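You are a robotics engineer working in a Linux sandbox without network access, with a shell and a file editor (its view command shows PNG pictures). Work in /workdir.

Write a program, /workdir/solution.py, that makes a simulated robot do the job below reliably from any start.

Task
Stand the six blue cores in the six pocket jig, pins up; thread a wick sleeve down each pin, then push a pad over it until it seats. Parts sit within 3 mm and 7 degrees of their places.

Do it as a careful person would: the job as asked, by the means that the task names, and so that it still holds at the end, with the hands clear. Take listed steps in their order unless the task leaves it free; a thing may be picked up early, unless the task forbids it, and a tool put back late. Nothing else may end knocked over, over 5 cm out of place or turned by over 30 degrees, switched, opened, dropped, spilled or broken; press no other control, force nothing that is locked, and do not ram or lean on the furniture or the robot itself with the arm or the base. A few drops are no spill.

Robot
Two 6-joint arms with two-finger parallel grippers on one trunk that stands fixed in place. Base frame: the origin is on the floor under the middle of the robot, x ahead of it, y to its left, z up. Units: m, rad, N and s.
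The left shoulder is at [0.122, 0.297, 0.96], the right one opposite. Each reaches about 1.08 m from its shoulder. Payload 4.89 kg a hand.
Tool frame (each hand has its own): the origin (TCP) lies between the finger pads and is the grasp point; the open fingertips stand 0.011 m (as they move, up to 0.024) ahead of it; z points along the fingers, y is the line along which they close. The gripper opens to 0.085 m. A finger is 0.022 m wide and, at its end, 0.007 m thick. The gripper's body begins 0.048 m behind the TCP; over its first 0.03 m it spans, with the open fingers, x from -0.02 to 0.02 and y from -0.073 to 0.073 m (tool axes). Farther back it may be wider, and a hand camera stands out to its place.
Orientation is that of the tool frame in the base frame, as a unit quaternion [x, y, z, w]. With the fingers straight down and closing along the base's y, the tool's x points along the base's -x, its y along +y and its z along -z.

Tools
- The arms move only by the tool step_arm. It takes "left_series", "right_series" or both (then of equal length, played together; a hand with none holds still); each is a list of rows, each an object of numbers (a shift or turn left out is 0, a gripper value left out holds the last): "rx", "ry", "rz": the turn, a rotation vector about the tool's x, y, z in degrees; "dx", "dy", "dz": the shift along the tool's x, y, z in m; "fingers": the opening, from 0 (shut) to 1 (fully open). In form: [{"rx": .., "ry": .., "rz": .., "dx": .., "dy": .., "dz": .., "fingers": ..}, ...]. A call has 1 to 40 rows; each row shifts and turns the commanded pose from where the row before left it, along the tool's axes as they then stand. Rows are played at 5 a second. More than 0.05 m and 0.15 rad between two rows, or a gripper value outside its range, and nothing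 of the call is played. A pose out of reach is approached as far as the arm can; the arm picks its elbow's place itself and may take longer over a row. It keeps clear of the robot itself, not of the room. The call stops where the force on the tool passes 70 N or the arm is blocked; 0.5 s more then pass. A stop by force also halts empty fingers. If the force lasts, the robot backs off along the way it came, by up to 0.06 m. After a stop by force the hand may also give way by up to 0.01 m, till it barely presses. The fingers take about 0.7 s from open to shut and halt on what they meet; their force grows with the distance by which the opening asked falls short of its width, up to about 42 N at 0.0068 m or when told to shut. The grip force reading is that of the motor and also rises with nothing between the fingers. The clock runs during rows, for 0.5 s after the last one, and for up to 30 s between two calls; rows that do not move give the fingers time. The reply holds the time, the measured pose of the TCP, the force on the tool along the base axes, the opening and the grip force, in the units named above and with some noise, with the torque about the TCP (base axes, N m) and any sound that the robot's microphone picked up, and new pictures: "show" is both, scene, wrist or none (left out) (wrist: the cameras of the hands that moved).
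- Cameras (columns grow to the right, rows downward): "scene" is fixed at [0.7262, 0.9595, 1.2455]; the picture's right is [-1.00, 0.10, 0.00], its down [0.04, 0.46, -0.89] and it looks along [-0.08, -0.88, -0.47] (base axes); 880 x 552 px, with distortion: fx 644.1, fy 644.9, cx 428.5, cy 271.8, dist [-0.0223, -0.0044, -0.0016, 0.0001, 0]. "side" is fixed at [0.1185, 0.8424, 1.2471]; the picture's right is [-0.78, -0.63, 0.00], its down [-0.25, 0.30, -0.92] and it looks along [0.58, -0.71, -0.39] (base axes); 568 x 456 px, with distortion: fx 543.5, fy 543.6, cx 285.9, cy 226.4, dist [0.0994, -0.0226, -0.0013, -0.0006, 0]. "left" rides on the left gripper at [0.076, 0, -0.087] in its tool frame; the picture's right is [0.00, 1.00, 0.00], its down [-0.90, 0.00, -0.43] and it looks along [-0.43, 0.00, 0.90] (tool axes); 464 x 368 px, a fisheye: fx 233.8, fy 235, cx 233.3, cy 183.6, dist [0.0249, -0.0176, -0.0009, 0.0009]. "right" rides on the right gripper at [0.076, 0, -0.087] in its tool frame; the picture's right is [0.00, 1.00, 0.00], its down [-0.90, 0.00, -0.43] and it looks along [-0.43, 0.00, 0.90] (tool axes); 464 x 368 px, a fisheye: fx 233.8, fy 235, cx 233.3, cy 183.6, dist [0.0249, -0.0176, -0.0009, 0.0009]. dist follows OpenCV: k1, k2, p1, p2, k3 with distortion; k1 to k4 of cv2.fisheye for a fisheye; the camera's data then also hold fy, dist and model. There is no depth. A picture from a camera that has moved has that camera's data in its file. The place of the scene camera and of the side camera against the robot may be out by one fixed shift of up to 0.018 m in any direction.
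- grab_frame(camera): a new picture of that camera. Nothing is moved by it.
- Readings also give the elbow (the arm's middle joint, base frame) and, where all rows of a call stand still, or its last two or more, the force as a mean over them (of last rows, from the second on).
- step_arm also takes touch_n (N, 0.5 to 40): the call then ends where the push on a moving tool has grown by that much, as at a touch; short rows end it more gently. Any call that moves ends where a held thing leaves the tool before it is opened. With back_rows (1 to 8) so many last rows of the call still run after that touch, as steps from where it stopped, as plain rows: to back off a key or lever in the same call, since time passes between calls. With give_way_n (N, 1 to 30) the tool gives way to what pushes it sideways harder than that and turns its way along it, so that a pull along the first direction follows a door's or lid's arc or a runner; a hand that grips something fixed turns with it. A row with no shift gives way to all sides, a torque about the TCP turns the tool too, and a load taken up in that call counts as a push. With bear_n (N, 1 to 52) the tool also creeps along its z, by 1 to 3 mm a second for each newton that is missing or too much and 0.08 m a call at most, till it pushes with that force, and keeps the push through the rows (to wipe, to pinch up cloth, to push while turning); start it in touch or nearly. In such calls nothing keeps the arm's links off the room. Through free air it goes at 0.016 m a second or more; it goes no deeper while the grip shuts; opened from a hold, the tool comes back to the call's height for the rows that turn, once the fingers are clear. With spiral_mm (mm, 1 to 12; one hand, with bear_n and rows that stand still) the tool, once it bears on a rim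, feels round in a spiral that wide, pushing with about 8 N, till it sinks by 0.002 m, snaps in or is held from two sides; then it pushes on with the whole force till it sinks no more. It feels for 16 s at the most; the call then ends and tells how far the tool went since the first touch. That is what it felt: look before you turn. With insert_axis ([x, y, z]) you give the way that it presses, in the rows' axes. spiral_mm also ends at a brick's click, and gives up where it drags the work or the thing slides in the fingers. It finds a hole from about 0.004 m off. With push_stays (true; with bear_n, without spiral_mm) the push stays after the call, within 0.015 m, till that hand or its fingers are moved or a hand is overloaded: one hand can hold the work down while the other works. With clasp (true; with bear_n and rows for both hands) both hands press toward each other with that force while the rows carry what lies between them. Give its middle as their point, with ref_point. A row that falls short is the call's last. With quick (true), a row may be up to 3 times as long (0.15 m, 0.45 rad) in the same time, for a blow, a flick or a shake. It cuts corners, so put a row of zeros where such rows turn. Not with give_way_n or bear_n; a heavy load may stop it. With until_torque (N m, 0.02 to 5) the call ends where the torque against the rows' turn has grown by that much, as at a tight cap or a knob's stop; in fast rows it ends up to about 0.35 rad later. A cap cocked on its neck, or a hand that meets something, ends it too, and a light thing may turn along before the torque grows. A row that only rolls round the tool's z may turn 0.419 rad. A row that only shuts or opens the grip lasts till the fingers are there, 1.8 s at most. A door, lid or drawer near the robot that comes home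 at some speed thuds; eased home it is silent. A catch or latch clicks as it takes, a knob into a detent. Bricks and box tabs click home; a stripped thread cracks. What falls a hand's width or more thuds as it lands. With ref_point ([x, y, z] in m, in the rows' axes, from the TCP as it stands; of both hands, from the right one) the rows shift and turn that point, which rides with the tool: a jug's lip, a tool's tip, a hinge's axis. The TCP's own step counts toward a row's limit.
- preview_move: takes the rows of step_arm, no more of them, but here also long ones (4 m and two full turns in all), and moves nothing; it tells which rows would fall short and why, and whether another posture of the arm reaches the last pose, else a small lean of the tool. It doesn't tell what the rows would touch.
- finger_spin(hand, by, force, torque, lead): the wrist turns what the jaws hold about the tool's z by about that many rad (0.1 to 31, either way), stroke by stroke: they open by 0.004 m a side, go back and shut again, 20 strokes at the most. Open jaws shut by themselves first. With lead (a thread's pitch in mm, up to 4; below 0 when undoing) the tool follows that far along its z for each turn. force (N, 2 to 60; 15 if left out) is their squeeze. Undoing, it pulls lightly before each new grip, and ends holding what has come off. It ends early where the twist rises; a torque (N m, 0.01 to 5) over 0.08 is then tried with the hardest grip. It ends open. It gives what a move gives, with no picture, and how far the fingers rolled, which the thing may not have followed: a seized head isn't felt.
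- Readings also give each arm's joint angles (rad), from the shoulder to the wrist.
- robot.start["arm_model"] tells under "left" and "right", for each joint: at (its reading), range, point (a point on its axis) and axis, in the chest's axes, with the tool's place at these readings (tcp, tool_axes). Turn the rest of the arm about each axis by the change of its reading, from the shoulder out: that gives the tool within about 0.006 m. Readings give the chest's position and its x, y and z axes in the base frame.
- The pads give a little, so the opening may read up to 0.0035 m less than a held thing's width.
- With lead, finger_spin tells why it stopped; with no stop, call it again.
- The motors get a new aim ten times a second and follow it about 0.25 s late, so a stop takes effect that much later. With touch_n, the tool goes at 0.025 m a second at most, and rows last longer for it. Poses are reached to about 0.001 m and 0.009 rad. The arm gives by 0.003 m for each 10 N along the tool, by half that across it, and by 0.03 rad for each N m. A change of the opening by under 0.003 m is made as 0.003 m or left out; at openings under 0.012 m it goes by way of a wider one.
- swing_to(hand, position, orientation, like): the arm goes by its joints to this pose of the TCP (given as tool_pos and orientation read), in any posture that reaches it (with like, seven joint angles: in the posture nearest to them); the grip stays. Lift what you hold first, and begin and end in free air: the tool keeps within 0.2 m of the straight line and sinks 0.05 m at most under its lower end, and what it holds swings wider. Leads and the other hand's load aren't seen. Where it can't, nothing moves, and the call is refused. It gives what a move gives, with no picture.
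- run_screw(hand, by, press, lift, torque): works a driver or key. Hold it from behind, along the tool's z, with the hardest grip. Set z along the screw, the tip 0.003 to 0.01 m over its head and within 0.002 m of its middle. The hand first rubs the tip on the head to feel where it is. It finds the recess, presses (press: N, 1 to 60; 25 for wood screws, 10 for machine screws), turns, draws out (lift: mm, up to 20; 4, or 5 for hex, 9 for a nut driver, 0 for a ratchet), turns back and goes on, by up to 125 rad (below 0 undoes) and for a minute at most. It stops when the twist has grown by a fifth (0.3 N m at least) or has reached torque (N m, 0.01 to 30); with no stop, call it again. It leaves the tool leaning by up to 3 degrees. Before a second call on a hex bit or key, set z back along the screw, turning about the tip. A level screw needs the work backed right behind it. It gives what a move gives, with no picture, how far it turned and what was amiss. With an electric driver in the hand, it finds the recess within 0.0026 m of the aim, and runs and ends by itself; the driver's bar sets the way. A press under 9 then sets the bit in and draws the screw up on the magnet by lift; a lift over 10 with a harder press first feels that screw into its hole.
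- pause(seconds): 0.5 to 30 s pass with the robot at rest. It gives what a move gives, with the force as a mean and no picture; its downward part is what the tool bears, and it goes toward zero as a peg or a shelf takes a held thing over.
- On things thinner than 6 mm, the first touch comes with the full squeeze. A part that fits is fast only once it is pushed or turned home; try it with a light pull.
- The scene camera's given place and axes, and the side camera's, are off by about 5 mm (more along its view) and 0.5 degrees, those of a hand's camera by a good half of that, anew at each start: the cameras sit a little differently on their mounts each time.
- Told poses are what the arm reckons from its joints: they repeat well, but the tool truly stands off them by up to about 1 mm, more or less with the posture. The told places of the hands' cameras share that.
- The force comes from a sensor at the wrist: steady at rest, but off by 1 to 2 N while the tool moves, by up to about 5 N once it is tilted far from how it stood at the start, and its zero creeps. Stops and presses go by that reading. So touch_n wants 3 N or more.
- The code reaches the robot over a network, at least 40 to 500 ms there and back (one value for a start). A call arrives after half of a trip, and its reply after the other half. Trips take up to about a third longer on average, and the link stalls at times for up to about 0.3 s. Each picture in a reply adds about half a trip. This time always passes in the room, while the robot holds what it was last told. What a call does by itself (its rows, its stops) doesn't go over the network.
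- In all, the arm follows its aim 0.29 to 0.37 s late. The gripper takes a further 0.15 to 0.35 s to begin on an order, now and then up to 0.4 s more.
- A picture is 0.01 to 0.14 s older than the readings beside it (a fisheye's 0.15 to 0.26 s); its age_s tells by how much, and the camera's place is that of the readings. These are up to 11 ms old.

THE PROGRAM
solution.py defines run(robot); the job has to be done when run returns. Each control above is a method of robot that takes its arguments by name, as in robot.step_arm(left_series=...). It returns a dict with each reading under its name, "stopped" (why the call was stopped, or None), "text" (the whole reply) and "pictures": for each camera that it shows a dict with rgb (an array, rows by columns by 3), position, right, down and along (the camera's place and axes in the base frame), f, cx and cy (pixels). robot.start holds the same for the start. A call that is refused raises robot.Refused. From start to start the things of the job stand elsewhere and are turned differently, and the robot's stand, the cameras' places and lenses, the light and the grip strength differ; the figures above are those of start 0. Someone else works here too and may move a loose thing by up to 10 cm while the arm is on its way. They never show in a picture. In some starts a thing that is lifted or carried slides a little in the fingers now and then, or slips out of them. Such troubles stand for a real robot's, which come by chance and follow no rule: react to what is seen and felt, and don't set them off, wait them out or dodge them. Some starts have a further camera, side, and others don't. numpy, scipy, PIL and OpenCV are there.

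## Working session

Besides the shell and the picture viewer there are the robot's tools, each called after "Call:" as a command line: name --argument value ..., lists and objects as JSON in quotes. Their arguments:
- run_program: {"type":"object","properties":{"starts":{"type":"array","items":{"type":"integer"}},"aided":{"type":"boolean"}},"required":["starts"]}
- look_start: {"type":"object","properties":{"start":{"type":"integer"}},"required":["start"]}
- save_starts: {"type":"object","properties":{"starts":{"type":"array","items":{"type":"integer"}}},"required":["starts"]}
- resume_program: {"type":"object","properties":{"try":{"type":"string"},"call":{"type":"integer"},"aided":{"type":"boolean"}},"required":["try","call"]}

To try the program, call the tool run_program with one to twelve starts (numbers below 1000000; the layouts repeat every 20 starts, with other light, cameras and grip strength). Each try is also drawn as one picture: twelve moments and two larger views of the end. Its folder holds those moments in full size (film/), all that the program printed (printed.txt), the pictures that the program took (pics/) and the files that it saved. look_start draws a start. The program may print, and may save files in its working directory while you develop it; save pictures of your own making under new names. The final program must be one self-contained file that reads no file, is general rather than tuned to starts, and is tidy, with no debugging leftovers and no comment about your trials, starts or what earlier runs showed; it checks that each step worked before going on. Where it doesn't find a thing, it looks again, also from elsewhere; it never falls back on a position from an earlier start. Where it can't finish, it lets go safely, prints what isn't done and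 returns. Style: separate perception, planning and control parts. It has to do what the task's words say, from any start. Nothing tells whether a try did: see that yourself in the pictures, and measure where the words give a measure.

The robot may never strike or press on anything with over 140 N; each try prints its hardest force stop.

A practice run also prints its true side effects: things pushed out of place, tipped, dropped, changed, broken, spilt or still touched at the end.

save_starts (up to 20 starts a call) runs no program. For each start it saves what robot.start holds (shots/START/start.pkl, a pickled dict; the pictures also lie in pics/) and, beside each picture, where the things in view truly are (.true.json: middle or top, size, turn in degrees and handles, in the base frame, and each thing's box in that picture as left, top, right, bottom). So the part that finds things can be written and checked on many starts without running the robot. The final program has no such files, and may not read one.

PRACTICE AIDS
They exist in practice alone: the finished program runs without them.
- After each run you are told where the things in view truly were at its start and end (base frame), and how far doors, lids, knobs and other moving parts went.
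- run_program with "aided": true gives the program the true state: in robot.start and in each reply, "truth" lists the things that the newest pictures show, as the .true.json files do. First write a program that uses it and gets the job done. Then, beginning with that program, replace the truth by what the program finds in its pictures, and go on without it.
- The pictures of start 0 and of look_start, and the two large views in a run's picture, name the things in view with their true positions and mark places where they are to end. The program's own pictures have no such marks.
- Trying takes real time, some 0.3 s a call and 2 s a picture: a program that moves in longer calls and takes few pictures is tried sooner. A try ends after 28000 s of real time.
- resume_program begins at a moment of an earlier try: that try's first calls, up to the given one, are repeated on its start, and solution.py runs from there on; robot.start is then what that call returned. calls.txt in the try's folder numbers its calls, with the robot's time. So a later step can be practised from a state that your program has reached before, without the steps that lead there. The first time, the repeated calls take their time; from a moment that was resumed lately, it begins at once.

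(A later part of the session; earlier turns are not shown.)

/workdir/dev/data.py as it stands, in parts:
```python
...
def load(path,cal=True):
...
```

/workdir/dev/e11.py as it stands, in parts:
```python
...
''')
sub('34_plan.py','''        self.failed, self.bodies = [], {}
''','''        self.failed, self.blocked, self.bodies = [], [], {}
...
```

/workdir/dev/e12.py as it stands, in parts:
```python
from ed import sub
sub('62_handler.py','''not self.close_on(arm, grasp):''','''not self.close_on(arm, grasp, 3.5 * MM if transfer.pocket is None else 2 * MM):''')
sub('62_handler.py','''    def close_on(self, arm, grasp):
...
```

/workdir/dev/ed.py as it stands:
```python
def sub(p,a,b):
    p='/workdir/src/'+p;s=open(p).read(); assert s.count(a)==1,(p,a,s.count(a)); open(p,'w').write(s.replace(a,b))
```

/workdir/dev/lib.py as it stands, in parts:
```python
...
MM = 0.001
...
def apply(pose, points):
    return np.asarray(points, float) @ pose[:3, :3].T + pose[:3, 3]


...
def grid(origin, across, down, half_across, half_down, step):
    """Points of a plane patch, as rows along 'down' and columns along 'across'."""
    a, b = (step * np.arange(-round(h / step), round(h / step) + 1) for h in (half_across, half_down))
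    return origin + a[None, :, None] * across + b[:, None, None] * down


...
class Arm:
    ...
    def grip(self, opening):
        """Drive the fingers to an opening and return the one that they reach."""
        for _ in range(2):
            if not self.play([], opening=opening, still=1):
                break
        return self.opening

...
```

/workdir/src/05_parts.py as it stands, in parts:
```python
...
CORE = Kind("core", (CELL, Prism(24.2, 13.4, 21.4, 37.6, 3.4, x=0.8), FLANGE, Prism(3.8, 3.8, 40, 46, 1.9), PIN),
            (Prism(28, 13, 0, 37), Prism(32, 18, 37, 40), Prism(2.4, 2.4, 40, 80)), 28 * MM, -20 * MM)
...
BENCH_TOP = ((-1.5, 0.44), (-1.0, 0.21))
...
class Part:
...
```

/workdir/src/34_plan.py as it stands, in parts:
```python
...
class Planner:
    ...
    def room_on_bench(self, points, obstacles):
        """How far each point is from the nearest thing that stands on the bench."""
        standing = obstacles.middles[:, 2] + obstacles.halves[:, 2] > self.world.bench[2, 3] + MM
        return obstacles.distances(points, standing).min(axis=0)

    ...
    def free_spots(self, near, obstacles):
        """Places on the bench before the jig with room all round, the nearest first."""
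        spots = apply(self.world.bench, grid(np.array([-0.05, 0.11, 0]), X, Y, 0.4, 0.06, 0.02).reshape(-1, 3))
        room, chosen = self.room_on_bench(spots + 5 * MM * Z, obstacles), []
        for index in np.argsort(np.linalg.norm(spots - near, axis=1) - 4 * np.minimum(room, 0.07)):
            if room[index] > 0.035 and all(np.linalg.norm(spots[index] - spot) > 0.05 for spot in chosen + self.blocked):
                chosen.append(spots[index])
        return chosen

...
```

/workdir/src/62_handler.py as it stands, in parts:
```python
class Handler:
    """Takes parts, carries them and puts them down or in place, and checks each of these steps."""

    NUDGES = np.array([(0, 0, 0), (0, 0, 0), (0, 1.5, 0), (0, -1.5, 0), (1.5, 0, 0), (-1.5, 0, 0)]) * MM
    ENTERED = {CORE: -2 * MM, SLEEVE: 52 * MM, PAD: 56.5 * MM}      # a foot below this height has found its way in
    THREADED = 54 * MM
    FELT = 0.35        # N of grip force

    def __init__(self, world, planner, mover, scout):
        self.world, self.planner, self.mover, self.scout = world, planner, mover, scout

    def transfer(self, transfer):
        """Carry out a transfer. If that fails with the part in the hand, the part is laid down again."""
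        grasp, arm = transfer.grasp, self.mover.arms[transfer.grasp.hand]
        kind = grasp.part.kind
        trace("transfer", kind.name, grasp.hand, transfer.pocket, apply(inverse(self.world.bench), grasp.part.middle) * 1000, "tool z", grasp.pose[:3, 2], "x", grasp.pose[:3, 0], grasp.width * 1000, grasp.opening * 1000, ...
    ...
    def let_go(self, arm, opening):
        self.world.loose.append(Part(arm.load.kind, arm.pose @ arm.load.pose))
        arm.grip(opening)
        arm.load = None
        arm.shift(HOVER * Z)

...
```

```bash
cd /workdir/dev; cat > /tmp/e.py <<'E'
from ed import sub
sub('34_plan.py','''        """Places on the bench before the jig with room all round, the nearest first."""
        spots = apply(self.world.bench, grid(np.array([-0.05, 0.11, 0]), X, Y, 0.4, 0.06, 0.02).reshape(-1, 3))
        room, chosen = self.room_on_bench(spots + 5 * MM * Z, obstacles), []
''','''        """Places on the bench before the jig with room all round; first those near by and far from the edge."""
        spots = grid(np.array([-0.05, 0.11, 0]), X, Y, 0.4, 0.06, 0.02).reshape(-1, 3)
        to_edge, spots = BENCH_TOP[1][1] - spots[:, 1], apply(self.world.bench, spots)
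        room, chosen = self.room_on_bench(spots + 5 * MM * Z, obstacles), []
        merit = 4 * np.minimum(room, 0.07) + 4 * np.minimum(to_edge, 0.08) - np.linalg.norm(spots - near, axis=1)
''')
sub('34_plan.py','np.argsort(np.linalg.norm(spots - near, axis=1) - 4 * np.minimum(room, 0.07))','np.argsort(-merit)')
sub('62_handler.py','''        self.world.loose.append(Part(arm.load.kind, arm.pose @ arm.load.pose))
        arm.grip(opening)
''','''        part = Part(arm.load.kind, arm.pose @ arm.load.pose)
        self.world.loose.append(part)
        arm.grip(max(opening, self.PAST_FLANGE) if part.kind is CORE and part.upright else opening)
''')
sub('62_handler.py','''    THREADED = 54 * MM
''','''    THREADED = 54 * MM
    PAST_FLANGE = 40 * MM      # an opening at which the fingers rise clear of a standing core
''')
s=open('aid.py').read();print(s)
E
PYTHONPATH=. python3 /tmp/e.py && python3 build.py exp_job.py
cd ..; (python3 dev/t_plan.py 0 1 2 3 4 5 6 7 8 9 > /tmp/p1.txt 2>&1 &  python3 dev/t_plan.py 10 11 12 13 14 15 16 17 18 19 > /tmp/p2.txt 2>&1; wait); cat /tmp/p1.txt /tmp/p2.txt | awk -F'|' '{split($1,a," "); n=split($4,b," "); print a[1],a[2],$2,b[n]}' | cut -c1-330;  grep -c "STUCK\|NOPATH\|NOPRESS\|WRONG" /tmp/p1.txt /tmp/p2.txt
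```

```text
import pickle,numpy as np
def true_things(start):
    Ls=pickle.load(open('/workdir/dev/layouts.pkl','rb'))
    c=[o for o in start['truth'] if o['name']=='blue core'][0]
    for n,T in Ls.items():
        if any(o['centre']==c['centre'] for o in T): return n,T
def true_pose(o,L):
    a=np.radians(o['yaw']);t=np.radians(o['tilt'])
    x=np.array([np.cos(a),np.sin(a),0]);z=np.array([np.sin(a)*np.sin(t),-np.cos(a)*np.sin(t),np.cos(t)])
    P=np.eye(4);P[:3,:3]=np.column_stack([x,np.cross(z,x),z]);P[:3,3]=np.array(o['centre'])-z*L/2
    return P

0 0.84  lU[11  7]-149:45 l0:45 lU[11  7]-149:45h! l1:45 lU[11  7]-149:45 l2:45 lU[11  7]-149:45h l3:45 lU[11  7]-149:45! l4:40 lU[11  7]-119:45h! l5:40  9s
1 0.79  lU[17 11]0:55 l0:45h lU[17 11]-180:45h! l1:45 lU[23 13]-180:55h l2:45 lU[23 13]-180:45h l3:45 lU[25 13]-149:45! l4:45 lU[23 13]-180:45h! l5:45  10s
2 0.74  lU[-1 15]-180:45h! l5:45 lU[15 17]-149:45! l0:45 lU[15 17]-180:45h l1:45 lU[17 17]-149:45 l2:45 lU[15 17]-180:45h! l3:45 lU[17 17]-149:45! l4:45  9s
3 0.79  lU[15  9]-149:45! l0:45 lU[15  9]-180:45h! l1:45 lU[15  9]-149:45 l2:45 lU[15  9]-180:45h l3:45 lU[15  9]-149:45! l4:45 lU[15  9]-180:45h!! l5:45  9s
4 0.79  lU[17  9]-180:45h! l0:45 lU[17 13]-180:45h! l1:45 lU[17 13]-180:45h l2:45 lU[17 13]-180:45h l3:45 lU[17 13]-180:45h! l4:45 lU[17 13]-180:45h! l5:45  7s
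5 0.79  lU[15  7]-150:40! l0:45 lU[15  7]-180:45h! l1:45 lU[23 13]-149:45 l2:45 lU[15  7]-180:45h l3:45 lU[33 15]-149:45! l4:45 lU[31 15]-180:45h!! l5:45  7s
6 0.89  lU[17 13]-149:45h! l0:45 lU[35 13]-149:45 l1:45 lU[35 13]-149:45!! l2:45 lS:90h lU[17 13]-180:35h l3:45 lS:90h lU[33 13]-180:40h l4:45 lS:90 lU[35 13]-180:40h l5:45  9s
7 0.84  lU[13  7]29:45 l0:45! lU[13  7]-149:45! l1:45 lU[13  7]120:35 l2:45 lU[13  7]120:40h l3:45 lU[13  7]-149:45! l4:40 lU[13  7]-149:45h! l5:40  8s
8 0.69  lU[15 11]-149:45! l0:45 lU[15 11]-180:45h! l1:45 lU[15 11]-149:45 l2:45 lU[15 11]-180:45h l3:45 lU[35 13]150:45! l4:45 lU[15 11]-180:45h!! l5:45  8s
9 0.89  l0:45h lU[21 15]0:55! l1:45h lU[23 15]0:55 l2:45h lU[9 7]-119:45h l3:40 lU[23 15]-30:55! l4:45 lU[9 7]-119:45h!! l5:40  10s
10 0.79  lU[27 13]0:55 l0:45h lU[27 13]-180:45h! l1:45 lU[27 13]-119:50 l2:45 lU[27 13]-180:45h l3:45 lU[27 13]-149:45! l4:45 lS:70 r5:45  9s
11 0.69  lU[17  9]-180:45h! l0:45 lU[33 13]-180:45h l1:45 lU[35 13]-180:45h l2:45 lU[35 13]-180:50h l3:45 lU[35 13]-180:45h!! l4:45 lU[35 13]-180:55h!! l5:45  7s
12 0.74  lU[13  7]-180:45h! l0:45 lU[13  7]-149:35 l1:45 lU[13  7]-180:45h l2:45 lU[13  7]-149:45 l3:45 lU[13  7]-180:45h! l4:40 lU[13  7]-149:45! l5:40  8s
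13 0.84  lU[15 13]-180:45h! l0:45 lU[15 13]-180:45h! l1:45 lU[15 13]-180:45h l2:45 lU[15 13]-180:45h l3:45 lU[15 13]-180:45h! l4:45 lU[15 13]-180:45h! l5:45  8s
14 0.74  lU[9 7]-180:45h! l0:45 lU[9 7]-180:45h l1:45 lU[9 7]-180:45h l2:45 lU[9 7]-149:45 l3:40 lU[9 7]-149:45! l5:40 lU[9 7]-60:45! r4:35h!!  9s
15 0.79  l0:45h lU[ 3 15]-150:40 l1:45 lU[ 3 15]-180:45h l5:45 lU[ 3 15]-149:35 l2:45 lU[ 3 15]-180:45h! l4:45 lU[ 3 15]-119:45! r3:45h  8s
16 0.84  l0:55h!! lU[15 13]0:55 l1:45h lU[15 13]-180:45h! l2:45 lU[17 13]120:50 l3:45 lU[15 13]-180:45h l4:45 lU[17 13]-149:50! l5:45  12s
17 0.69  lU[35 13]-180:45h! l0:45 lU[31 13]-180:50h! l1:45 lU[35 13]-180:45h l2:45 lU[35 13]-180:55h l3:45 lU[35 13]-180:45h!! l4:45 lU[35 13]-180:50h! l5:45  7s
18 0.84  l0:45 lU[13 13]-149:45 l1:45 lU[13 13]-180:45h l2:45 lU[13 13]-180:45h l3:45 lU[13 13]-180:45h! l4:45 lU[13 13]-180:45h! r5:45h  8s
19 0.79  l0:45h lU[15 13]-149:45 l1:45 lU[15 13]-180:45h l2:45 lU[15 13]-149:45 l3:45 lU[15 13]-180:45h!! l4:45 lU[15 13]-149:45! l5:45  9s
/tmp/p1.txt:0
/tmp/p2.txt:0
```

Call:
run_program --starts '[300,306,308,312]' --aided true

```text
start 300: the program ran to its end; ended at 1515 s after 398 calls; force stops 0; side effects: none; picture: runs/022_start300/film.png
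truly, at the start (base frame, m): blue core middle [0.725, 0.467, 0.773], turned 110.0 degrees; long wick sleeve middle [0.71, 0.253, 0.776], turned -83.0 degrees; blue core middle [0.741, 0.413, 0.773], turned 106.0 degrees; long wick sleeve middle [0.714, 0.219, 0.776], turned -83.0 degrees; blue core middle [0.756, 0.359, 0.773], turned 100.0 degrees; long wick sleeve middle [0.718, 0.186, 0.776], turned -83.0 degrees; blue core middle [0.816, 0.493, 0.773], turned -75.0 degrees; long wick sleeve middle [0.721, 0.152, 0.776], turned -83.0 degrees; blue core middle [0.832, 0.439, 0.773], turned -80.0 degrees; blue core middle [0.847, 0.385, 0.773], turned -72.0 degrees; bored pad middle [0.751, 0.014, 0.769], turned -89.0 degrees; bored pad middle [0.681, -0.107, 0.769], turned -91.0 degrees; bored pad middle [0.76, -0.051, 0.769], turned 137.0 degrees; bored pad middle [0.801, -0.196, 0.769], turned 148.0 degrees; bored pad middle [0.701, -0.039, 0.769], turned 87.0 degrees; bored pad middle [0.826, -0.036, 0.769], turned 32.0 degrees
truly, at the end (base frame, m): blue core middle [0.771, 0.27, 0.8], turned -120.0 degrees; long wick sleeve middle [0.71, 0.253, 0.776], turned -83.0 degrees; blue core middle [0.84, 0.135, 0.806], turned -90.0 degrees; long wick sleeve middle [0.714, 0.219, 0.776], turned -83.0 degrees; blue core middle [0.84, 0.039, 0.806], turned -90.0 degrees; blue core middle [0.816, 0.493, 0.773], turned -75.0 degrees; blue core middle [0.84, 0.183, 0.806], turned -90.0 degrees; blue core middle [0.84, 0.087, 0.806], turned -90.0 degrees; bored pad middle [0.84, 0.135, 0.822], turned 90.0 degrees; bored pad middle [0.681, -0.107, 0.769], turned -91.0 degrees; bored pad middle [0.84, 0.087, 0.822], turned -91.0 degrees; bored pad middle [0.801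, -0.196, 0.769], turned 148.0 degrees; bored pad middle [0.84, 0.039, 0.822], turned -91.0 degrees; bored pad middle [0.84, 0.183, 0.822], turned 92.0 degrees
Setback: the fingers did not get a good hold of a core.
Setback: a core seems to have moved.
Setback: a core seems to have moved.
Setback: a core seems to have moved.
Setback: a core seems to have moved.
Setback: the fingers did not get a good hold of a core.
Setback: the fingers did not get a good hold of a core.
Setback: the fingers did not get a good hold of a core.
Setback: a core did not go into pocket 5.
Setback: a core seems to have moved.
Setback: a core seems to have moved.
Setback: the fingers did not get a good hold of a core.
Setback: the fingers did not get a good hold of a core.
Not done: pocket 5 has no core, no sleeve, no pad; pocket 6 has no core, no sleeve, no pad.

start 306: the program ran to its end; ended at 1690 s after 500 calls; force stops 0; side effects: none; picture: runs/022_start306/film.png
truly, at the start (base frame, m): blue core middle [0.871, 0.412, 0.773], turned 90.0 degrees; blue core middle [0.867, 0.357, 0.773], turned 86.0 degrees; blue core middle [0.863, 0.301, 0.773], turned 79.0 degrees; blue core middle [0.966, 0.405, 0.773], turned -96.0 degrees; blue core middle [0.962, 0.35, 0.773], turned -101.0 degrees; blue core middle [0.957, 0.294, 0.773], turned -92.0 degrees; bored pad middle [0.834, 0.076, 0.769], turned -136.0 degrees; bored pad middle [0.716, 0.112, 0.769], turned -93.0 degrees; bored pad middle [0.87, -0.345, 0.769], turned -131.0 degrees; bored pad middle [0.704, -0.092, 0.769], turned 159.0 degrees; bored pad middle [0.766, -0.11, 0.769], turned 118.0 degrees; bored pad middle [0.77, -0.366, 0.769], turned 94.0 degrees; wick holder middle [0.775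, 0.06, 0.766], turned -90.0 degrees; sample stand middle [0.895, -0.204, 0.806], turned -90.0 degrees
truly, at the end (base frame, m): blue core middle [0.89, 0.179, 0.806], turned -90.0 degrees; blue core middle [0.89, 0.131, 0.806], turned -90.0 degrees; blue core middle [0.89, 0.083, 0.806], turned 90.0 degrees; blue core middle [0.89, 0.036, 0.806], turned -90.0 degrees; blue core middle [0.89, -0.012, 0.806], turned -90.0 degrees; blue core middle [0.89, -0.06, 0.806], turned -90.0 degrees; bored pad middle [0.89, -0.06, 0.822], turned 90.0 degrees; bored pad middle [0.89, -0.012, 0.822], turned 90.0 degrees; bored pad middle [0.89, 0.083, 0.822], turned 90.0 degrees; bored pad middle [0.89, 0.131, 0.822], turned -90.0 degrees; bored pad middle [0.89, 0.179, 0.822], turned -90.0 degrees; bored pad middle [0.89, 0.036, 0.822], turned -90.0 degrees; top drawer tower drawer middle [0.2, 0.787, 0.729], slid to 0.0 (shut 0.0, open 0.304)
truly, parts that move: middle second parts cabinet drawer slides from 0 (shut) to 125 (open) mm: 0 at the start, 0 to 0 on the way, 0 at the end; bottom second parts cabinet drawer slides from 0 (shut) to 125 (open) mm: 0 at the start, 0 to 0 on the way, 0 at the end; middle left parts cabinet drawer slides from 0 (shut) to 125 (open) mm: 0 at the start, 0 to 0 on the way, 0 at the end; bottom left parts cabinet drawer slides from 0 (shut) to 125 (open) mm: 0 at the start, 0 to 0 on the way, 0 at the end; belt start key slides from 0 (shut) to 5 (open) mm: -0 at the start, -0 to -0 on the way, -0 at the end; top drawer tower drawer slides from 0 (shut) to 304 (open) mm: 0 at the start, 0 to 0 on the way, 0 at the end; top left parts cabinet drawer slides from 0 (shut) to 125 (open) mm: 0 at the start, 0 to 0 on the way, 0 at the end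; middle right parts cabinet drawer slides from 0 (shut) to 125 (open) mm: 0 at the start, 0 to 0 on the way, 0 at the end
Setback: the fingers did not get a good hold of a core.
Setback: the fingers did not get a good hold of a core.
Setback: the fingers did not get a good hold of a core.
Setback: the fingers did not get a good hold of a core.
Setback: the fingers did not get a good hold of a pad.
All six cores stand in the jig, each with its sleeve and pad.

start 308: the program ran to its end; ended at 1565 s after 432 calls; force stops 0; side effects: none; picture: runs/022_start308/film.png
truly, at the start (base frame, m): blue core middle [0.663, 0.424, 0.773], turned 94.0 degrees; long wick sleeve middle [0.603, 0.11, 0.776], turned -93.0 degrees; blue core middle [0.663, 0.368, 0.773], turned 90.0 degrees; long wick sleeve middle [0.601, 0.076, 0.776], turned -93.0 degrees; blue core middle [0.662, 0.312, 0.773], turned 83.0 degrees; long wick sleeve middle [0.599, 0.042, 0.776], turned -93.0 degrees; blue core middle [0.758, 0.423, 0.773], turned -92.0 degrees; long wick sleeve middle [0.597, 0.008, 0.776], turned -93.0 degrees; blue core middle [0.757, 0.367, 0.773], turned -97.0 degrees; long wick sleeve middle [0.595, -0.026, 0.776], turned -93.0 degrees; blue core middle [0.757, 0.311, 0.773], turned -88.0 degrees; long wick sleeve middle [0.593, -0.06, 0.776], turned -93.0 degrees; bored pad middle [0.615, -0.164, 0.769], turned -167.0 degrees; bored pad middle [0.613, -0.293, 0.769], turned -6.0 degrees; bored pad middle [0.533, 0.092, 0.769], turned 163.0 degrees; bored pad middle [0.726, -0.119, 0.769], turned 16.0 degrees
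truly, at the end (base frame, m): blue core middle [0.69, 0.131, 0.806], turned 90.0 degrees; long wick sleeve middle [0.69, -0.012, 0.823], turned -100.0 degrees; blue core middle [0.69, 0.036, 0.806], turned -90.0 degrees; long wick sleeve middle [0.69, -0.06, 0.823], turned -100.0 degrees; blue core middle [0.69, -0.06, 0.806], turned -90.0 degrees; long wick sleeve middle [0.69, 0.18, 0.823], turned -98.0 degrees; blue core middle [0.69, 0.18, 0.806], turned 90.0 degrees; long wick sleeve middle [0.69, 0.131, 0.823], turned -98.0 degrees; blue core middle [0.69, 0.084, 0.806], turned 91.0 degrees; long wick sleeve middle [0.69, 0.084, 0.823], turned -96.0 degrees; blue core middle [0.69, -0.012, 0.806], turned 89.0 degrees; long wick sleeve middle [0.69, 0.036, 0.823], turned -92.0 degrees; bored pad middle [0.69, 0.18, 0.822], turned 90.0 degrees; bored pad middle [0.69, -0.012, 0.822], turned 90.0 degrees; bored pad middle [0.69, -0.06, 0.822], turned 90.0 degrees; bored pad middle [0.69, 0.084, 0.822], turned 90.0 degrees
Setback: a core is not where it was seen.
Setback: the fingers did not get a good hold of a core.
All six cores stand in the jig, each with its sleeve and pad.

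start 312: the program ran to its end; ended at 1470 s after 424 calls; force stops 0; side effects: none; picture: runs/022_start312/film.png
truly, at the start (base frame, m): blue core middle [0.627, 0.436, 0.773], turned 100.0 degrees; long wick sleeve middle [0.61, 0.235, 0.776], turned -83.0 degrees; blue core middle [0.633, 0.38, 0.773], turned 96.0 degrees; long wick sleeve middle [0.614, 0.201, 0.776], turned -83.0 degrees; blue core middle [0.638, 0.324, 0.773], turned 89.0 degrees; long wick sleeve middle [0.619, 0.167, 0.776], turned -83.0 degrees; blue core middle [0.721, 0.445, 0.773], turned -86.0 degrees; long wick sleeve middle [0.623, 0.134, 0.776], turned -83.0 degrees; blue core middle [0.727, 0.389, 0.773], turned -91.0 degrees; blue core middle [0.732, 0.334, 0.773], turned -82.0 degrees; bored pad middle [0.659, -0.182, 0.769], turned 3.0 degrees; bored pad middle [0.577, 0.008, 0.769], turned -123.0 degrees; bored pad middle [0.623, -0.063, 0.769], turned 70.0 degrees; bored pad middle [0.812, 0.118, 0.769], turned -121.0 degrees; bored pad middle [0.683, -0.32, 0.769], turned -97.0 degrees; bored pad middle [0.662, -0.238, 0.769], turned 72.0 degrees
truly, at the end (base frame, m): blue core middle [0.627, 0.436, 0.773], turned 100.0 degrees; long wick sleeve middle [0.61, 0.235, 0.776], turned -83.0 degrees; blue core middle [0.74, 0.134, 0.806], turned -90.0 degrees; long wick sleeve middle [0.614, 0.202, 0.776], turned -83.0 degrees; blue core middle [0.74, 0.038, 0.806], turned -90.0 degrees; blue core middle [0.669, 0.239, 0.8], turned 120.0 degrees; blue core middle [0.74, 0.086, 0.806], turned 90.0 degrees; blue core middle [0.74, -0.01, 0.806], turned 90.0 degrees; bored pad middle [0.74, -0.01, 0.822], turned -90.0 degrees; bored pad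 middle [0.74, 0.086, 0.822], turned -91.0 degrees; bored pad middle [0.74, 0.038, 0.822], turned -91.0 degrees; bored pad middle [0.74, 0.134, 0.822], turned -88.0 degrees; bored pad middle [0.683, -0.32, 0.769], turned -97.0 degrees; bored pad middle [0.662, -0.238, 0.769], turned 72.0 degrees; shallow core tray middle [0.68, 0.385, 0.767], turned -84.0 degrees
Setback: the fingers did not get a good hold of a core.
Setback: the fingers did not get a good hold of a core.
Setback: the fingers did not get a good hold of a core.
Setback: the fingers did not get a good hold of a core.
Setback: the fingers did not get a good hold of a core.
Not done: pocket 5 has no core, no sleeve, no pad; pocket 6 has no core, no sleeve, no pad.
```

```bash
cd /workdir; grep -v "stock\|spot\|racked\|holder" runs/022_start312/trace.txt | cut -c1-190 | sed -n 8,110p
```

```text
108.3 #27   held [ 0.33  0.35 -4.51  0.  ] [-2.26 -0.14 -1.61] 28.6 T:[-0.4  0.7 -0.3] yaw -120/60 tilt 90/91
109.9 #28   squeeze 26.5 2.7
116.0 #29   held [0.44 0.46 0.74 7.  ] [ 0.07 -0.    0.36] 26.5 T:[-0.2 -0.5  0.2] yaw 91/-90 tilt 90/90
120.2 #30   laid 0.61
138.9 #35   inspect core True 3 0.55 T:[-0.7  0.7 -0.2] yaw -82/97 tilt 86/86 [ 0.55  0.55  0.28 -0.27]
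138.9 #35 transfer core left None [223.29   6.6   13.08] tool z [ 0.65  0.08 -0.75] x [-0.75 -0.1  -0.66] 28.0 35.0 [0. 0. 0.]
146.2 #36   confirm 0.46 [0.02 0.2  0.07] T:[-0.7  0.6 -0.2] yaw -82/98 tilt 86/86
150.4 #37   down [ 0.39  0.02 -0.68]
159.9 #40   held [0.45 0.45 0.5  0.  ] [0.13 0.08 0.03] 27.5 T:[0.3 0.1 1. ] yaw -90/90 tilt 0/0
164.2 #41   laid 2.42
179.2 #46   inspect core True 3 0.41 T:[-1.1 -0.2  2.3] yaw -90/-91 tilt 0/0 [  0.41   0.41 177.32   1.78]
179.2 #46 transfer core left 0 [130.31  68.4   37.6 ] tool z [-0.71  0.02 -0.71] x [-0.71  0.02  0.71] 28.0 38.0 [0. 0. 0.]
186.6 #47   confirm 0.44 [-1.62  0.04  0.29] T:[ 0.5 -0.2  2. ] yaw -90/-91 tilt 0/0
190.8 #48   down [-0.01 -0.1  -0.14]
204.9 #52   held [ 0.5   0.51 -0.48  0.  ] [-0.21 -0.21 -0.14] 27.5 T:[-0.4  0.1  2.6] yaw 91/90 tilt 0/1
204.9 #52   jig 0.5 [ 0.45  0.67 -0.28]
207.7 #53   insert [ 0.06 -0.11  1.86] [-1.0, -0.2, 3.4] 27.5
218.0 #56   seated core 0 0.49 [-0.05  0.01  0.23] T:[-0.2 -0.  -0.3] yaw 89/89 tilt 0/0
229.1 #59   inspect core True 3 0.5 T:[-0.3 -0.4 -0.2] yaw 89/-91 tilt 86/86 [ 0.5   0.5   1.78 -0.35]
229.1 #59 transfer core left None [214.63 101.    13.08] tool z [-0.66  0.01 -0.75] x [-0.75  0.01  0.66] 28.0 35.0 [0. 0. 0.]
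237.3 #60   confirm 0.53 [-0.83 -0.31 -0.02] T:[ 0.5 -0.3 -0.1] yaw 89/-90 tilt 86/86
241.5 #61   down [-0.56 -0.22 -0.39]
250.9 #64   held [ 0.48  0.48 -0.33  0.  ] [-0.18  0.58 -0.09] 27.5 T:[-0.6  1.   0.3] yaw -60/120 tilt 1/0
255.2 #65   laid 2.27
275.8 #71   inspect sleeve False 3 0.54 T:[-0.5  0.  -0.1] yaw -83/98 tilt 0/0 [ 0.44  0.44  2.44 -2.59]
275.8 #71   inspect core True 3 0.46 T:[-0.6  0.1  2.3] yaw -60/120 tilt 0/0 [0.46 0.46 0.39 1.74]
275.8 #71 transfer core left 1 [131.02  68.91  37.6 ] tool z [ 0.62  0.35 -0.71] x [-0.62 -0.35 -0.71] 28.0 38.0 [0. 0. 0.]
284.0 #72   confirm 0.46 [0.55 0.47 2.16] T:[-1.2 -0.3  0.1] yaw -60/120 tilt 0/0
288.0 #73   down [-0.29 -0.04 -0.11]
294.4 #76   held [0.35 0.36 0.21 0.  ] [ 0.2  -0.59  0.05] 27.5 T:[0.1 1.  0.7] yaw -90/90 tilt 2/0
294.4 #76   jig 0.55 [ 0.2   0.08 -0.07]
297.2 #77   insert [ 0.55 -0.6  -0.11] [0.1, -1.4, 0.9] 27.5
302.6 #80   seated core 1 0.44 [-0.02  0.01  0.14] T:[-0.1 -0.  -0.2] yaw -90/-90 tilt 0/0
313.7 #83   inspect core True 3 0.55 T:[-0.1  0.1 -0.2] yaw -91/89 tilt 86/86 [0.55 0.55 0.44 0.01]
313.7 #83 transfer core left None [278.87  12.07  13.08] tool z [ 0.66 -0.01 -0.75] x [-0.75  0.01 -0.66] 28.0 38.0 [0. 0. 0.]
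320.5 #84   confirm 0.47 [0.01 0.28 0.01] T:[-0.1 -0.  -0.2] yaw -91/89 tilt 86/86
324.6 #85   down [ 0.07  0.3  -1.12]
334.1 #88   held [0.46 0.45 0.31 0.  ] [ 0.03 -0.14  0.01] 27.5 T:[-0.2  0.2  0.4] yaw -90/90 tilt 1/1
338.3 #89   laid 2.17
353.2 #94   inspect core True 3 0.41 T:[-0.7  0.2  2.3] yaw -90/-91 tilt 0/0 [  0.41   0.41 178.89   2.09]
353.2 #94 transfer core left 2 [129.97  69.86  37.6 ] tool z [-0.71  0.01 -0.71] x [-0.71  0.01  0.71] 28.0 38.0 [0. 0. 0.]
360.5 #95   confirm 0.43 [-1.67  0.46  0.3 ] T:[ 1.  -0.3  2. ] yaw -90/-91 tilt 0/0
364.7 #96   down [0.29 0.2  0.35]
378.5 #100   held [0.24 0.37 2.67 0.  ] [ 0.01 -0.15  2.67] 27.5 T:[-1.   0.1  2.3] yaw 90/90 tilt 3/0
378.5 #100   jig 0.5 [0.71 0.68 0.08]
381.1 #101   insert [ 1.17 -0.33  2.13] [2.1, -0.4, 4.7] 27.5
391.2 #104   seated core 2 0.49 [ 0.06 -0.2   0.46] T:[-0.   0.2 -0.6] yaw 90/90 tilt 0/0
402.4 #107   inspect core True 3 0.51 T:[ 0.5 -0.2 -0.2] yaw 96/-84 tilt 86/86 [ 0.51  0.51  1.75 -0.6 ]
402.4 #107 transfer core left None [270.47 106.67  13.08] tool z [-0.65 -0.06 -0.75] x [-0.75 -0.07  0.66] 28.0 38.0 [0. 0. 0.]
410.0 #108   confirm 0.57 [-0.58 -0.78 -0.03] T:[ 1.1  0.5 -0.1] yaw 96/-84 tilt 86/86
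414.2 #109   down [ 0.17 -0.17 -0.28]
424.0 #112   held [ 0.47  0.47 -0.23  0.  ] [-0.26  0.5   0.  ] 27.5 T:[0.2 0.  0.9] yaw -60/120 tilt 0/0
428.5 #113   laid 2.09
449.2 #119   inspect core True 3 0.42 T:[-1.7  0.2  2.3] yaw -60/121 tilt 0/0 [0.42 0.42 0.6  2.17]
449.2 #119 transfer core left 3 [130.92  68.88  37.6 ] tool z [ 0.61  0.36 -0.71] x [-0.61 -0.36 -0.71] 28.0 38.0 [0. 0. 0.]
457.4 #120   confirm 0.44 [0.51 0.41 1.96] T:[-2.2 -0.2  0.3] yaw -60/121 tilt 0/0
461.3 #121   down [-0.1  -0.39 -0.11]
467.5 #124   held [ 0.31  0.33 -1.53  0.  ] [-0.58  0.   -0.43] 27.5 T:[-0.6  0.9  0. ] yaw -91/90 tilt 2/0
467.5 #124   jig 0.49 [ 0.78  0.07 -0.25]
470.6 #125   insert [ 0.7   0.22 -0.07] [1.9, 0.1, 1.4] 27.5
475.8 #128   seated core 3 0.45 [0.03 0.17 0.52] T:[ 0.1 -0.2 -0.6] yaw -90/91 tilt 0/0
487.0 #131   inspect core True 3 0.53 T:[-0.3  0.2 -0.2] yaw -86/94 tilt 86/86 [0.53 0.53 0.25 0.03]
487.0 #131 transfer core left None [334.85  17.67  13.08] tool z [ 0.65  0.05 -0.75] x [-0.75 -0.05 -0.66] 28.0 35.0 [0. 0. 0.]
494.1 #132   confirm 0.48 [0.09 0.07 0.14] T:[-0.4  0.3 -0.3] yaw -86/94 tilt 86/86
498.2 #133   down [-0.26 -0.64 -0.45]
507.7 #136   held [0.44 0.44 0.64 0.  ] [0.18 0.11 0.05] 27.5 T:[-0.6  0.2  0.3] yaw -90/90 tilt 1/0
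512.0 #137   laid 2.44
526.8 #142   inspect core True 3 0.41 T:[-0.6  0.3  2.3] yaw -90/-90 tilt 0/0 [  0.41   0.41 178.15   2.12]
526.8 #142 transfer core left None [129.86  68.99  37.6 ] tool z [ 0.71 -0.   -0.71] x [-0.71  0.   -0.71] 28.0 38.0 [0. 0. 0.]
533.6 #143   confirm 0.43 [ 0.72 -0.    2.19] T:[-1.3  0.3  0.1] yaw -90/-90 tilt 0/0
537.6 #144   down [ 0.2   0.4  -0.94]
544.0 #147   held [0.35 0.35 0.   0.  ] [-0.    0.57  0.04] 27.5 T:[ 0.6 -0.2  0.5] yaw -60/-60 tilt 2/0
548.3 #148   laid 2.29
561.9 #153   inspect core True 3 0.44 T:[-0.9 -0.2  2.3] yaw -60/121 tilt 0/0 [0.44 0.44 0.73 2.35]
561.9 #153 transfer core left 4 [129.37  69.61  37.6 ] tool z [ 0.55  0.33 -0.77] x [-0.66 -0.39 -0.64] 28.0 38.0 [0. 0. 0.]
569.9 #154   confirm 0.43 [0.69 0.41 1.93] T:[-1.6 -0.6  0.4] yaw -60/121 tilt 0/0
573.8 #155   down [ 0.53 -0.15  0.25]
578.1 #158 SETBACK the fingers did not get a good hold of a core
588.8 #161   inspect core True 3 0.41 T:[-1.  -0.3  2.3] yaw -60/122 tilt 0/0 [0.41 0.41 1.57 2.58]
588.8 #161 transfer core left 4 [129.48  69.55  37.6 ] tool z [ 0.49  0.3  -0.82] x [-0.7  -0.43 -0.57] 28.0 38.0 [0. 0. 0.]
597.4 #162   confirm 0.45 [0.93 0.02 1.59] T:[-1.9 -0.3  0.7] yaw -60/121 tilt 0/0
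601.3 #163   down [-0.1   0.29  0.22]
606.6 #166 SETBACK the fingers did not get a good hold of a core
617.2 #169   inspect core True 3 0.44 T:[-0.8  0.   2.3] yaw -60/121 tilt 0/0 [0.44 0.44 0.53 1.9 ]
617.2 #169 transfer core left None [129.11  69.76  37.6 ] tool z [ 0.61  0.36 -0.71] x [-0.61 -0.36 -0.71] 28.0 38.0 [0. 0. 0.]
625.3 #170   confirm 0.42 [0.56 0.59 2.38] T:[-1.4 -0.5 -0.1] yaw -60/121 tilt 0/0
629.2 #171   down [0.32 0.13 0.77]
633.7 #174 SETBACK the fingers did not get a good hold of a core
644.5 #177   inspect core True 3 0.44 T:[-0.7  0.   2.3] yaw -60/121 tilt 0/0 [0.44 0.44 2.03 2.25]
644.5 #177 transfer core left None [129.13  69.86  37.6 ] tool z [ 0.61  0.37 -0.71] x [0.61 0.37 0.71] 28.0 38.0 [0. 0. 0.]
653.0 #178   confirm 0.51 [-0.15  1.64  0.11] T:[-0.5 -1.6  2.2] yaw -60/121 tilt 0/0
657.2 #179   down [-0.19  0.02 -0.06]
671.8 #183   held [ 0.43  0.43 -1.88  0.  ] [-0.79 -0.21 -0.49] 27.5 T:[0.3 0.2 2.4] yaw 119/-60 tilt 0/0
675.9 #184   laid 0.37
690.9 #189   inspect core True 3 0.43 T:[-1.2 -0.8  2.3] yaw 120/-59 tilt 0/0 [0.43 0.43 1.23 2.02]
690.9 #189 transfer core left 4 [131.97  68.39  37.6 ] tool z [-0.55 -0.33 -0.77] x [ 0.66  0.39 -0.64] 28.0 38.0 [0. 0. 0.]
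698.9 #190   confirm 0.4 [-1.33  0.01  2.74] T:[ 0.2 -0.8 -0.4] yaw 120/-59 tilt 0/0
702.9 #191   down [-0.56 -0.38  0.04]
707.2 #194 SETBACK the fingers did not get a good hold of a core
723.2 #197   inspect sleeve False 3 0.46 T:[-0.  -0.5 -0.1] yaw -83/98 tilt 0/0 [ 0.4   0.4   4.17 -1.5 ]
723.2 #197   inspect sleeve True 3 0.47 T:[-0.4 -0.1 -0.1] yaw -83/98 tilt 0/0 [ 0.35  0.35  4.19 -2.03]
723.2 #197   inspect sleeve False 3 0.44 T:[ 0.1  0.2 -0.1] yaw -83/98 tilt 0/0 [ 0.26  0.37  3.4  -3.31]
723.2 #197 transfer sleeve left 0 [ -9.59 112.55  16.  ] tool z [ 0.  0. -1.] x [-1.  0.  0.] 6.0 16.0 [0. 0. 0.]
```

```bash
cd /workdir; awk '($1>=154&&$1<=157)||($1>=163&&$1<=165)||($1>=171&&$1<=173)||($1>=191&&$1<=193)' runs/022_start312/moves.txt | cut -c1-200; for s in 300 306 308; do echo == $s; for n in $(grep "good hold" runs/022_start$s/trace.txt | sed 's/.*#\([0-9]*\) .*/\1/'); do grep -B3 "#$n SETBACK" runs/022_start$s/trace.txt | grep "transfer\|confirm" | cut -c1-160;  awk -v n=$n '$1==n-2' runs/022_start$s/moves.txt | cut -c1-200; done; done
```

```text
154 569.9 left 22 [38.0] {'show': 'wrist'} [656.7 231.4 830.6] [0.0, -0.1, 1.2] 0.0377 0.0  []
155 573.8 left 15 [] {'touch_n': 6} [658.3 231.8 792.9] [-0.2, -0.1, 1.7] 0.0377 0.0  []
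156 575.5 left 1 [0.0] {} [658.3 231.9 793.1] [-0.2, 0.2, 1.9] 0.0309 33.5  []
157 576.7 left 1 [38.0] {} [658.3 231.9 793. ] [-0.4, 0.0, 1.5] 0.0388 0.0  []
163 601.3 left 15 [] {'touch_n': 6} [659.4 232.7 791.8] [-0.3, -0.6, 1.6] 0.0388 0.1  []
164 603.0 left 1 [0.0] {} [659.3 232.8 791.9] [-0.5, -0.4, 2.2] 0.0309 33.1  []
165 605.1 left 1 [38.0] {} [659.3 232.8 791.9] [-0.5, -0.4, 2.1] 0.0381 0.0  []
171 629.2 left 15 [] {'touch_n': 6} [656.6 231.1 794. ] [-0.3, -0.5, 1.9] 0.0377 0.1  []
172 630.9 left 1 [0.0] {} [656.5 231.2 794.2] [-0.1, 0.0, 2.8] 0.0303 33.4  []
173 632.3 left 1 [38.0] {} [656.5 231.2 794.2] [-0.4, -0.6, 2.1] 0.0388 0.0  []
191 702.9 left 15 [] {'touch_n': 6} [682.1 249.2 793.5] [-0.4, 1.2, 0.6] 0.0377 0.1  []
192 704.3 left 1 [0.0] {} [682.1 249.3 793.6] [0.1, 0.5, 0.8] 0.0299 32.8  []
193 705.7 left 1 [38.0] {} [682.1 249.3 793.6] [-0.8, 1.0, 0.5] 0.0384 0.1  []
== 300
253.5 #68 transfer core left 1 [111.31  69.38  37.6 ] tool z [ 0.62  0.34 -0.71] x [-0.62 -0.34 -0.71] 28.0 38.0 [0. 0. 0.]
261.8 #69   confirm 0.48 [ 1.34 -0.59  2.78] T:[-1.5  1.   0. ] yaw -60/118 tilt 0/0
71 267.1 left 1 [0.0] {} [757.7 262.4 794. ] [-0.5, -0.5, 0.9] 0.0299 22.2  []
563.2 #139 transfer core left 3 [110.87  70.2   37.6 ] tool z [ 0.56  0.31 -0.77] x [-0.67 -0.37 -0.64] 28.0 38.0 [0. 0. 0.]
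571.2 #140   confirm 0.48 [0.87 0.4  2.42] T:[-1.2  0.4  0.4] yaw -59/119 tilt 0/0
142 576.5 left 1 [0.0] {} [758.2 263.4 793.3] [-0.4, -0.3, 0.8] 0.0304 21.6  []
590.2 #147 transfer core left 3 [110.87  70.37  37.6 ] tool z [ 0.51  0.27 -0.82] x [-0.72 -0.39 -0.57] 28.0 38.0 [0. 0. 0.]
598.4 #148   confirm 0.48 [1.05 0.4  2.26] T:[-1.2 -0.6  0.6] yaw -59/119 tilt 0/0
150 603.6 left 1 [0.0] {} [759.8 264.  792. ] [-0.6, -0.3, 0.9] 0.0304 21.7  []
665.2 #167 transfer core left 3 [109.73  69.39  37.6 ] tool z [ 0.58 -0.4  -0.71] x [-0.58  0.4  -0.71] 28.0 38.0 [0. 0. 0.]
692.2 #168   confirm 0.44 [ 0.57 -0.81  2.88] T:[-0.7  1.8 -0.1] yaw -119/57 tilt 0/0
170 697.4 left 1 [0.0] {} [757.4 276.9 794.1] [1.5, 1.0, -0.8] 0.0304 21.9  []
1308.6 #342 transfer core left 4 [109.41  68.82  37.6 ] tool z [ 0.54 -0.35 -0.77] x [-0.65  0.41 -0.64] 28.0 38.0 [0. 0. 0.]
1314.6 #343   confirm 0.46 [ 0.75 -0.75  2.56] T:[-1.5  2.   0.3] yaw -120/58 tilt 0/0
345 1319.9 left 1 [0.0] {} [759.1 276.5 792.7] [1.4, 0.8, -0.9] 0.0299 21.7  []
1335.4 #350 transfer core left 4 [109.27  68.74  37.6 ] tool z [ 0.48 -0.31 -0.82] x [-0.69  0.45 -0.57] 28.0 38.0 [0. 0. 0.]
1361.2 #351   confirm 0.47 [ 0.93 -0.48  2.15] T:[-1.7  1.9  0.7] yaw -120/58 tilt 0/0
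353 1366.5 left 1 [0.0] {} [761.8 275.8 791.9] [1.0, 0.8, -0.7] 0.0308 22.1  []
== 306
319.7 #78 transfer core left 1 [351.26 128.74  37.6 ] tool z [ 0.62  0.34 -0.71] x [-0.62 -0.34 -0.71] 28.0 38.0 [0. 0. 0.]
327.7 #79   confirm 0.47 [0.92 0.15 2.86] T:[-1.7 -1.4 -0.9] yaw -60/120 tilt 0/0
81 333.0 left 1 [0.0] {} [748.4 403.7 794.7] [0.2, 1.0, 1.1] 0.0299 26.9  []
346.2 #86 transfer core left 1 [350.82 128.67  37.6 ] tool z [ 0.67  0.37 -0.64] x [-0.56 -0.31 -0.77] 28.0 38.0 [0. 0. 0.]
354.3 #87   confirm 0.47 [0.42 0.53 2.88] T:[-1.3 -1.3 -0.9] yaw -60/120 tilt 0/0
89 359.6 left 1 [0.0] {} [747.1 403.1 794.7] [0.1, 0.8, 0.4] 0.0299 26.6  []
484.2 #124 transfer core left 2 [351.93 128.44  37.6 ] tool z [ 0.56  0.32 -0.77] x [-0.67 -0.38 -0.64] 28.0 38.0 [0. 0. 0.]
492.6 #125   confirm 0.47 [0.88 0.45 2.55] T:[-1.9 -1.4 -0.6] yaw -60/120 tilt 0/0
127 497.9 left 1 [0.0] {} [749.5 404.3 793.7] [0.4, 0.9, 0.8] 0.0299 27.0  []
872.1 #234 transfer core left 5 [350.01 128.86  37.6 ] tool z [ 0.71 -0.   -0.71] x [-0.71  0.   -0.71] 28.0 38.0 [0. 0. 0.]
879.3 #235   confirm 0.45 [ 0.76 -0.3   2.49] T:[-1.4 -0.7 -0.6] yaw -90/90 tilt 0/0
237 884.8 left 1 [0.0] {} [746.1 409.9 794.8] [1.0, 1.8, 1.2] 0.0304 27.1  []
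464 1577.9 right 1 [42.0] {} [ 759.6 -367.4  787.3] [1.5, -0.3, -0.1] 0.0424 0.0  []
== 308
646.8 #152 transfer core left 4 [149.05 108.97  37.6 ] tool z [ 0.71 -0.01 -0.71] x [-0.71  0.01 -0.71] 28.0 38.0 [0. 0. 0.]
676.4 #153   confirm 0.52 [ 0.64 -0.46  2.22] T:[-1.5  0.3  0.2] yaw -90/89 tilt 0/0
155 681.5 left 1 [0.0] {} [565.3 209.  794.2] [-0.1, 1.2, -0.5] 0.0307 24.6  []
```

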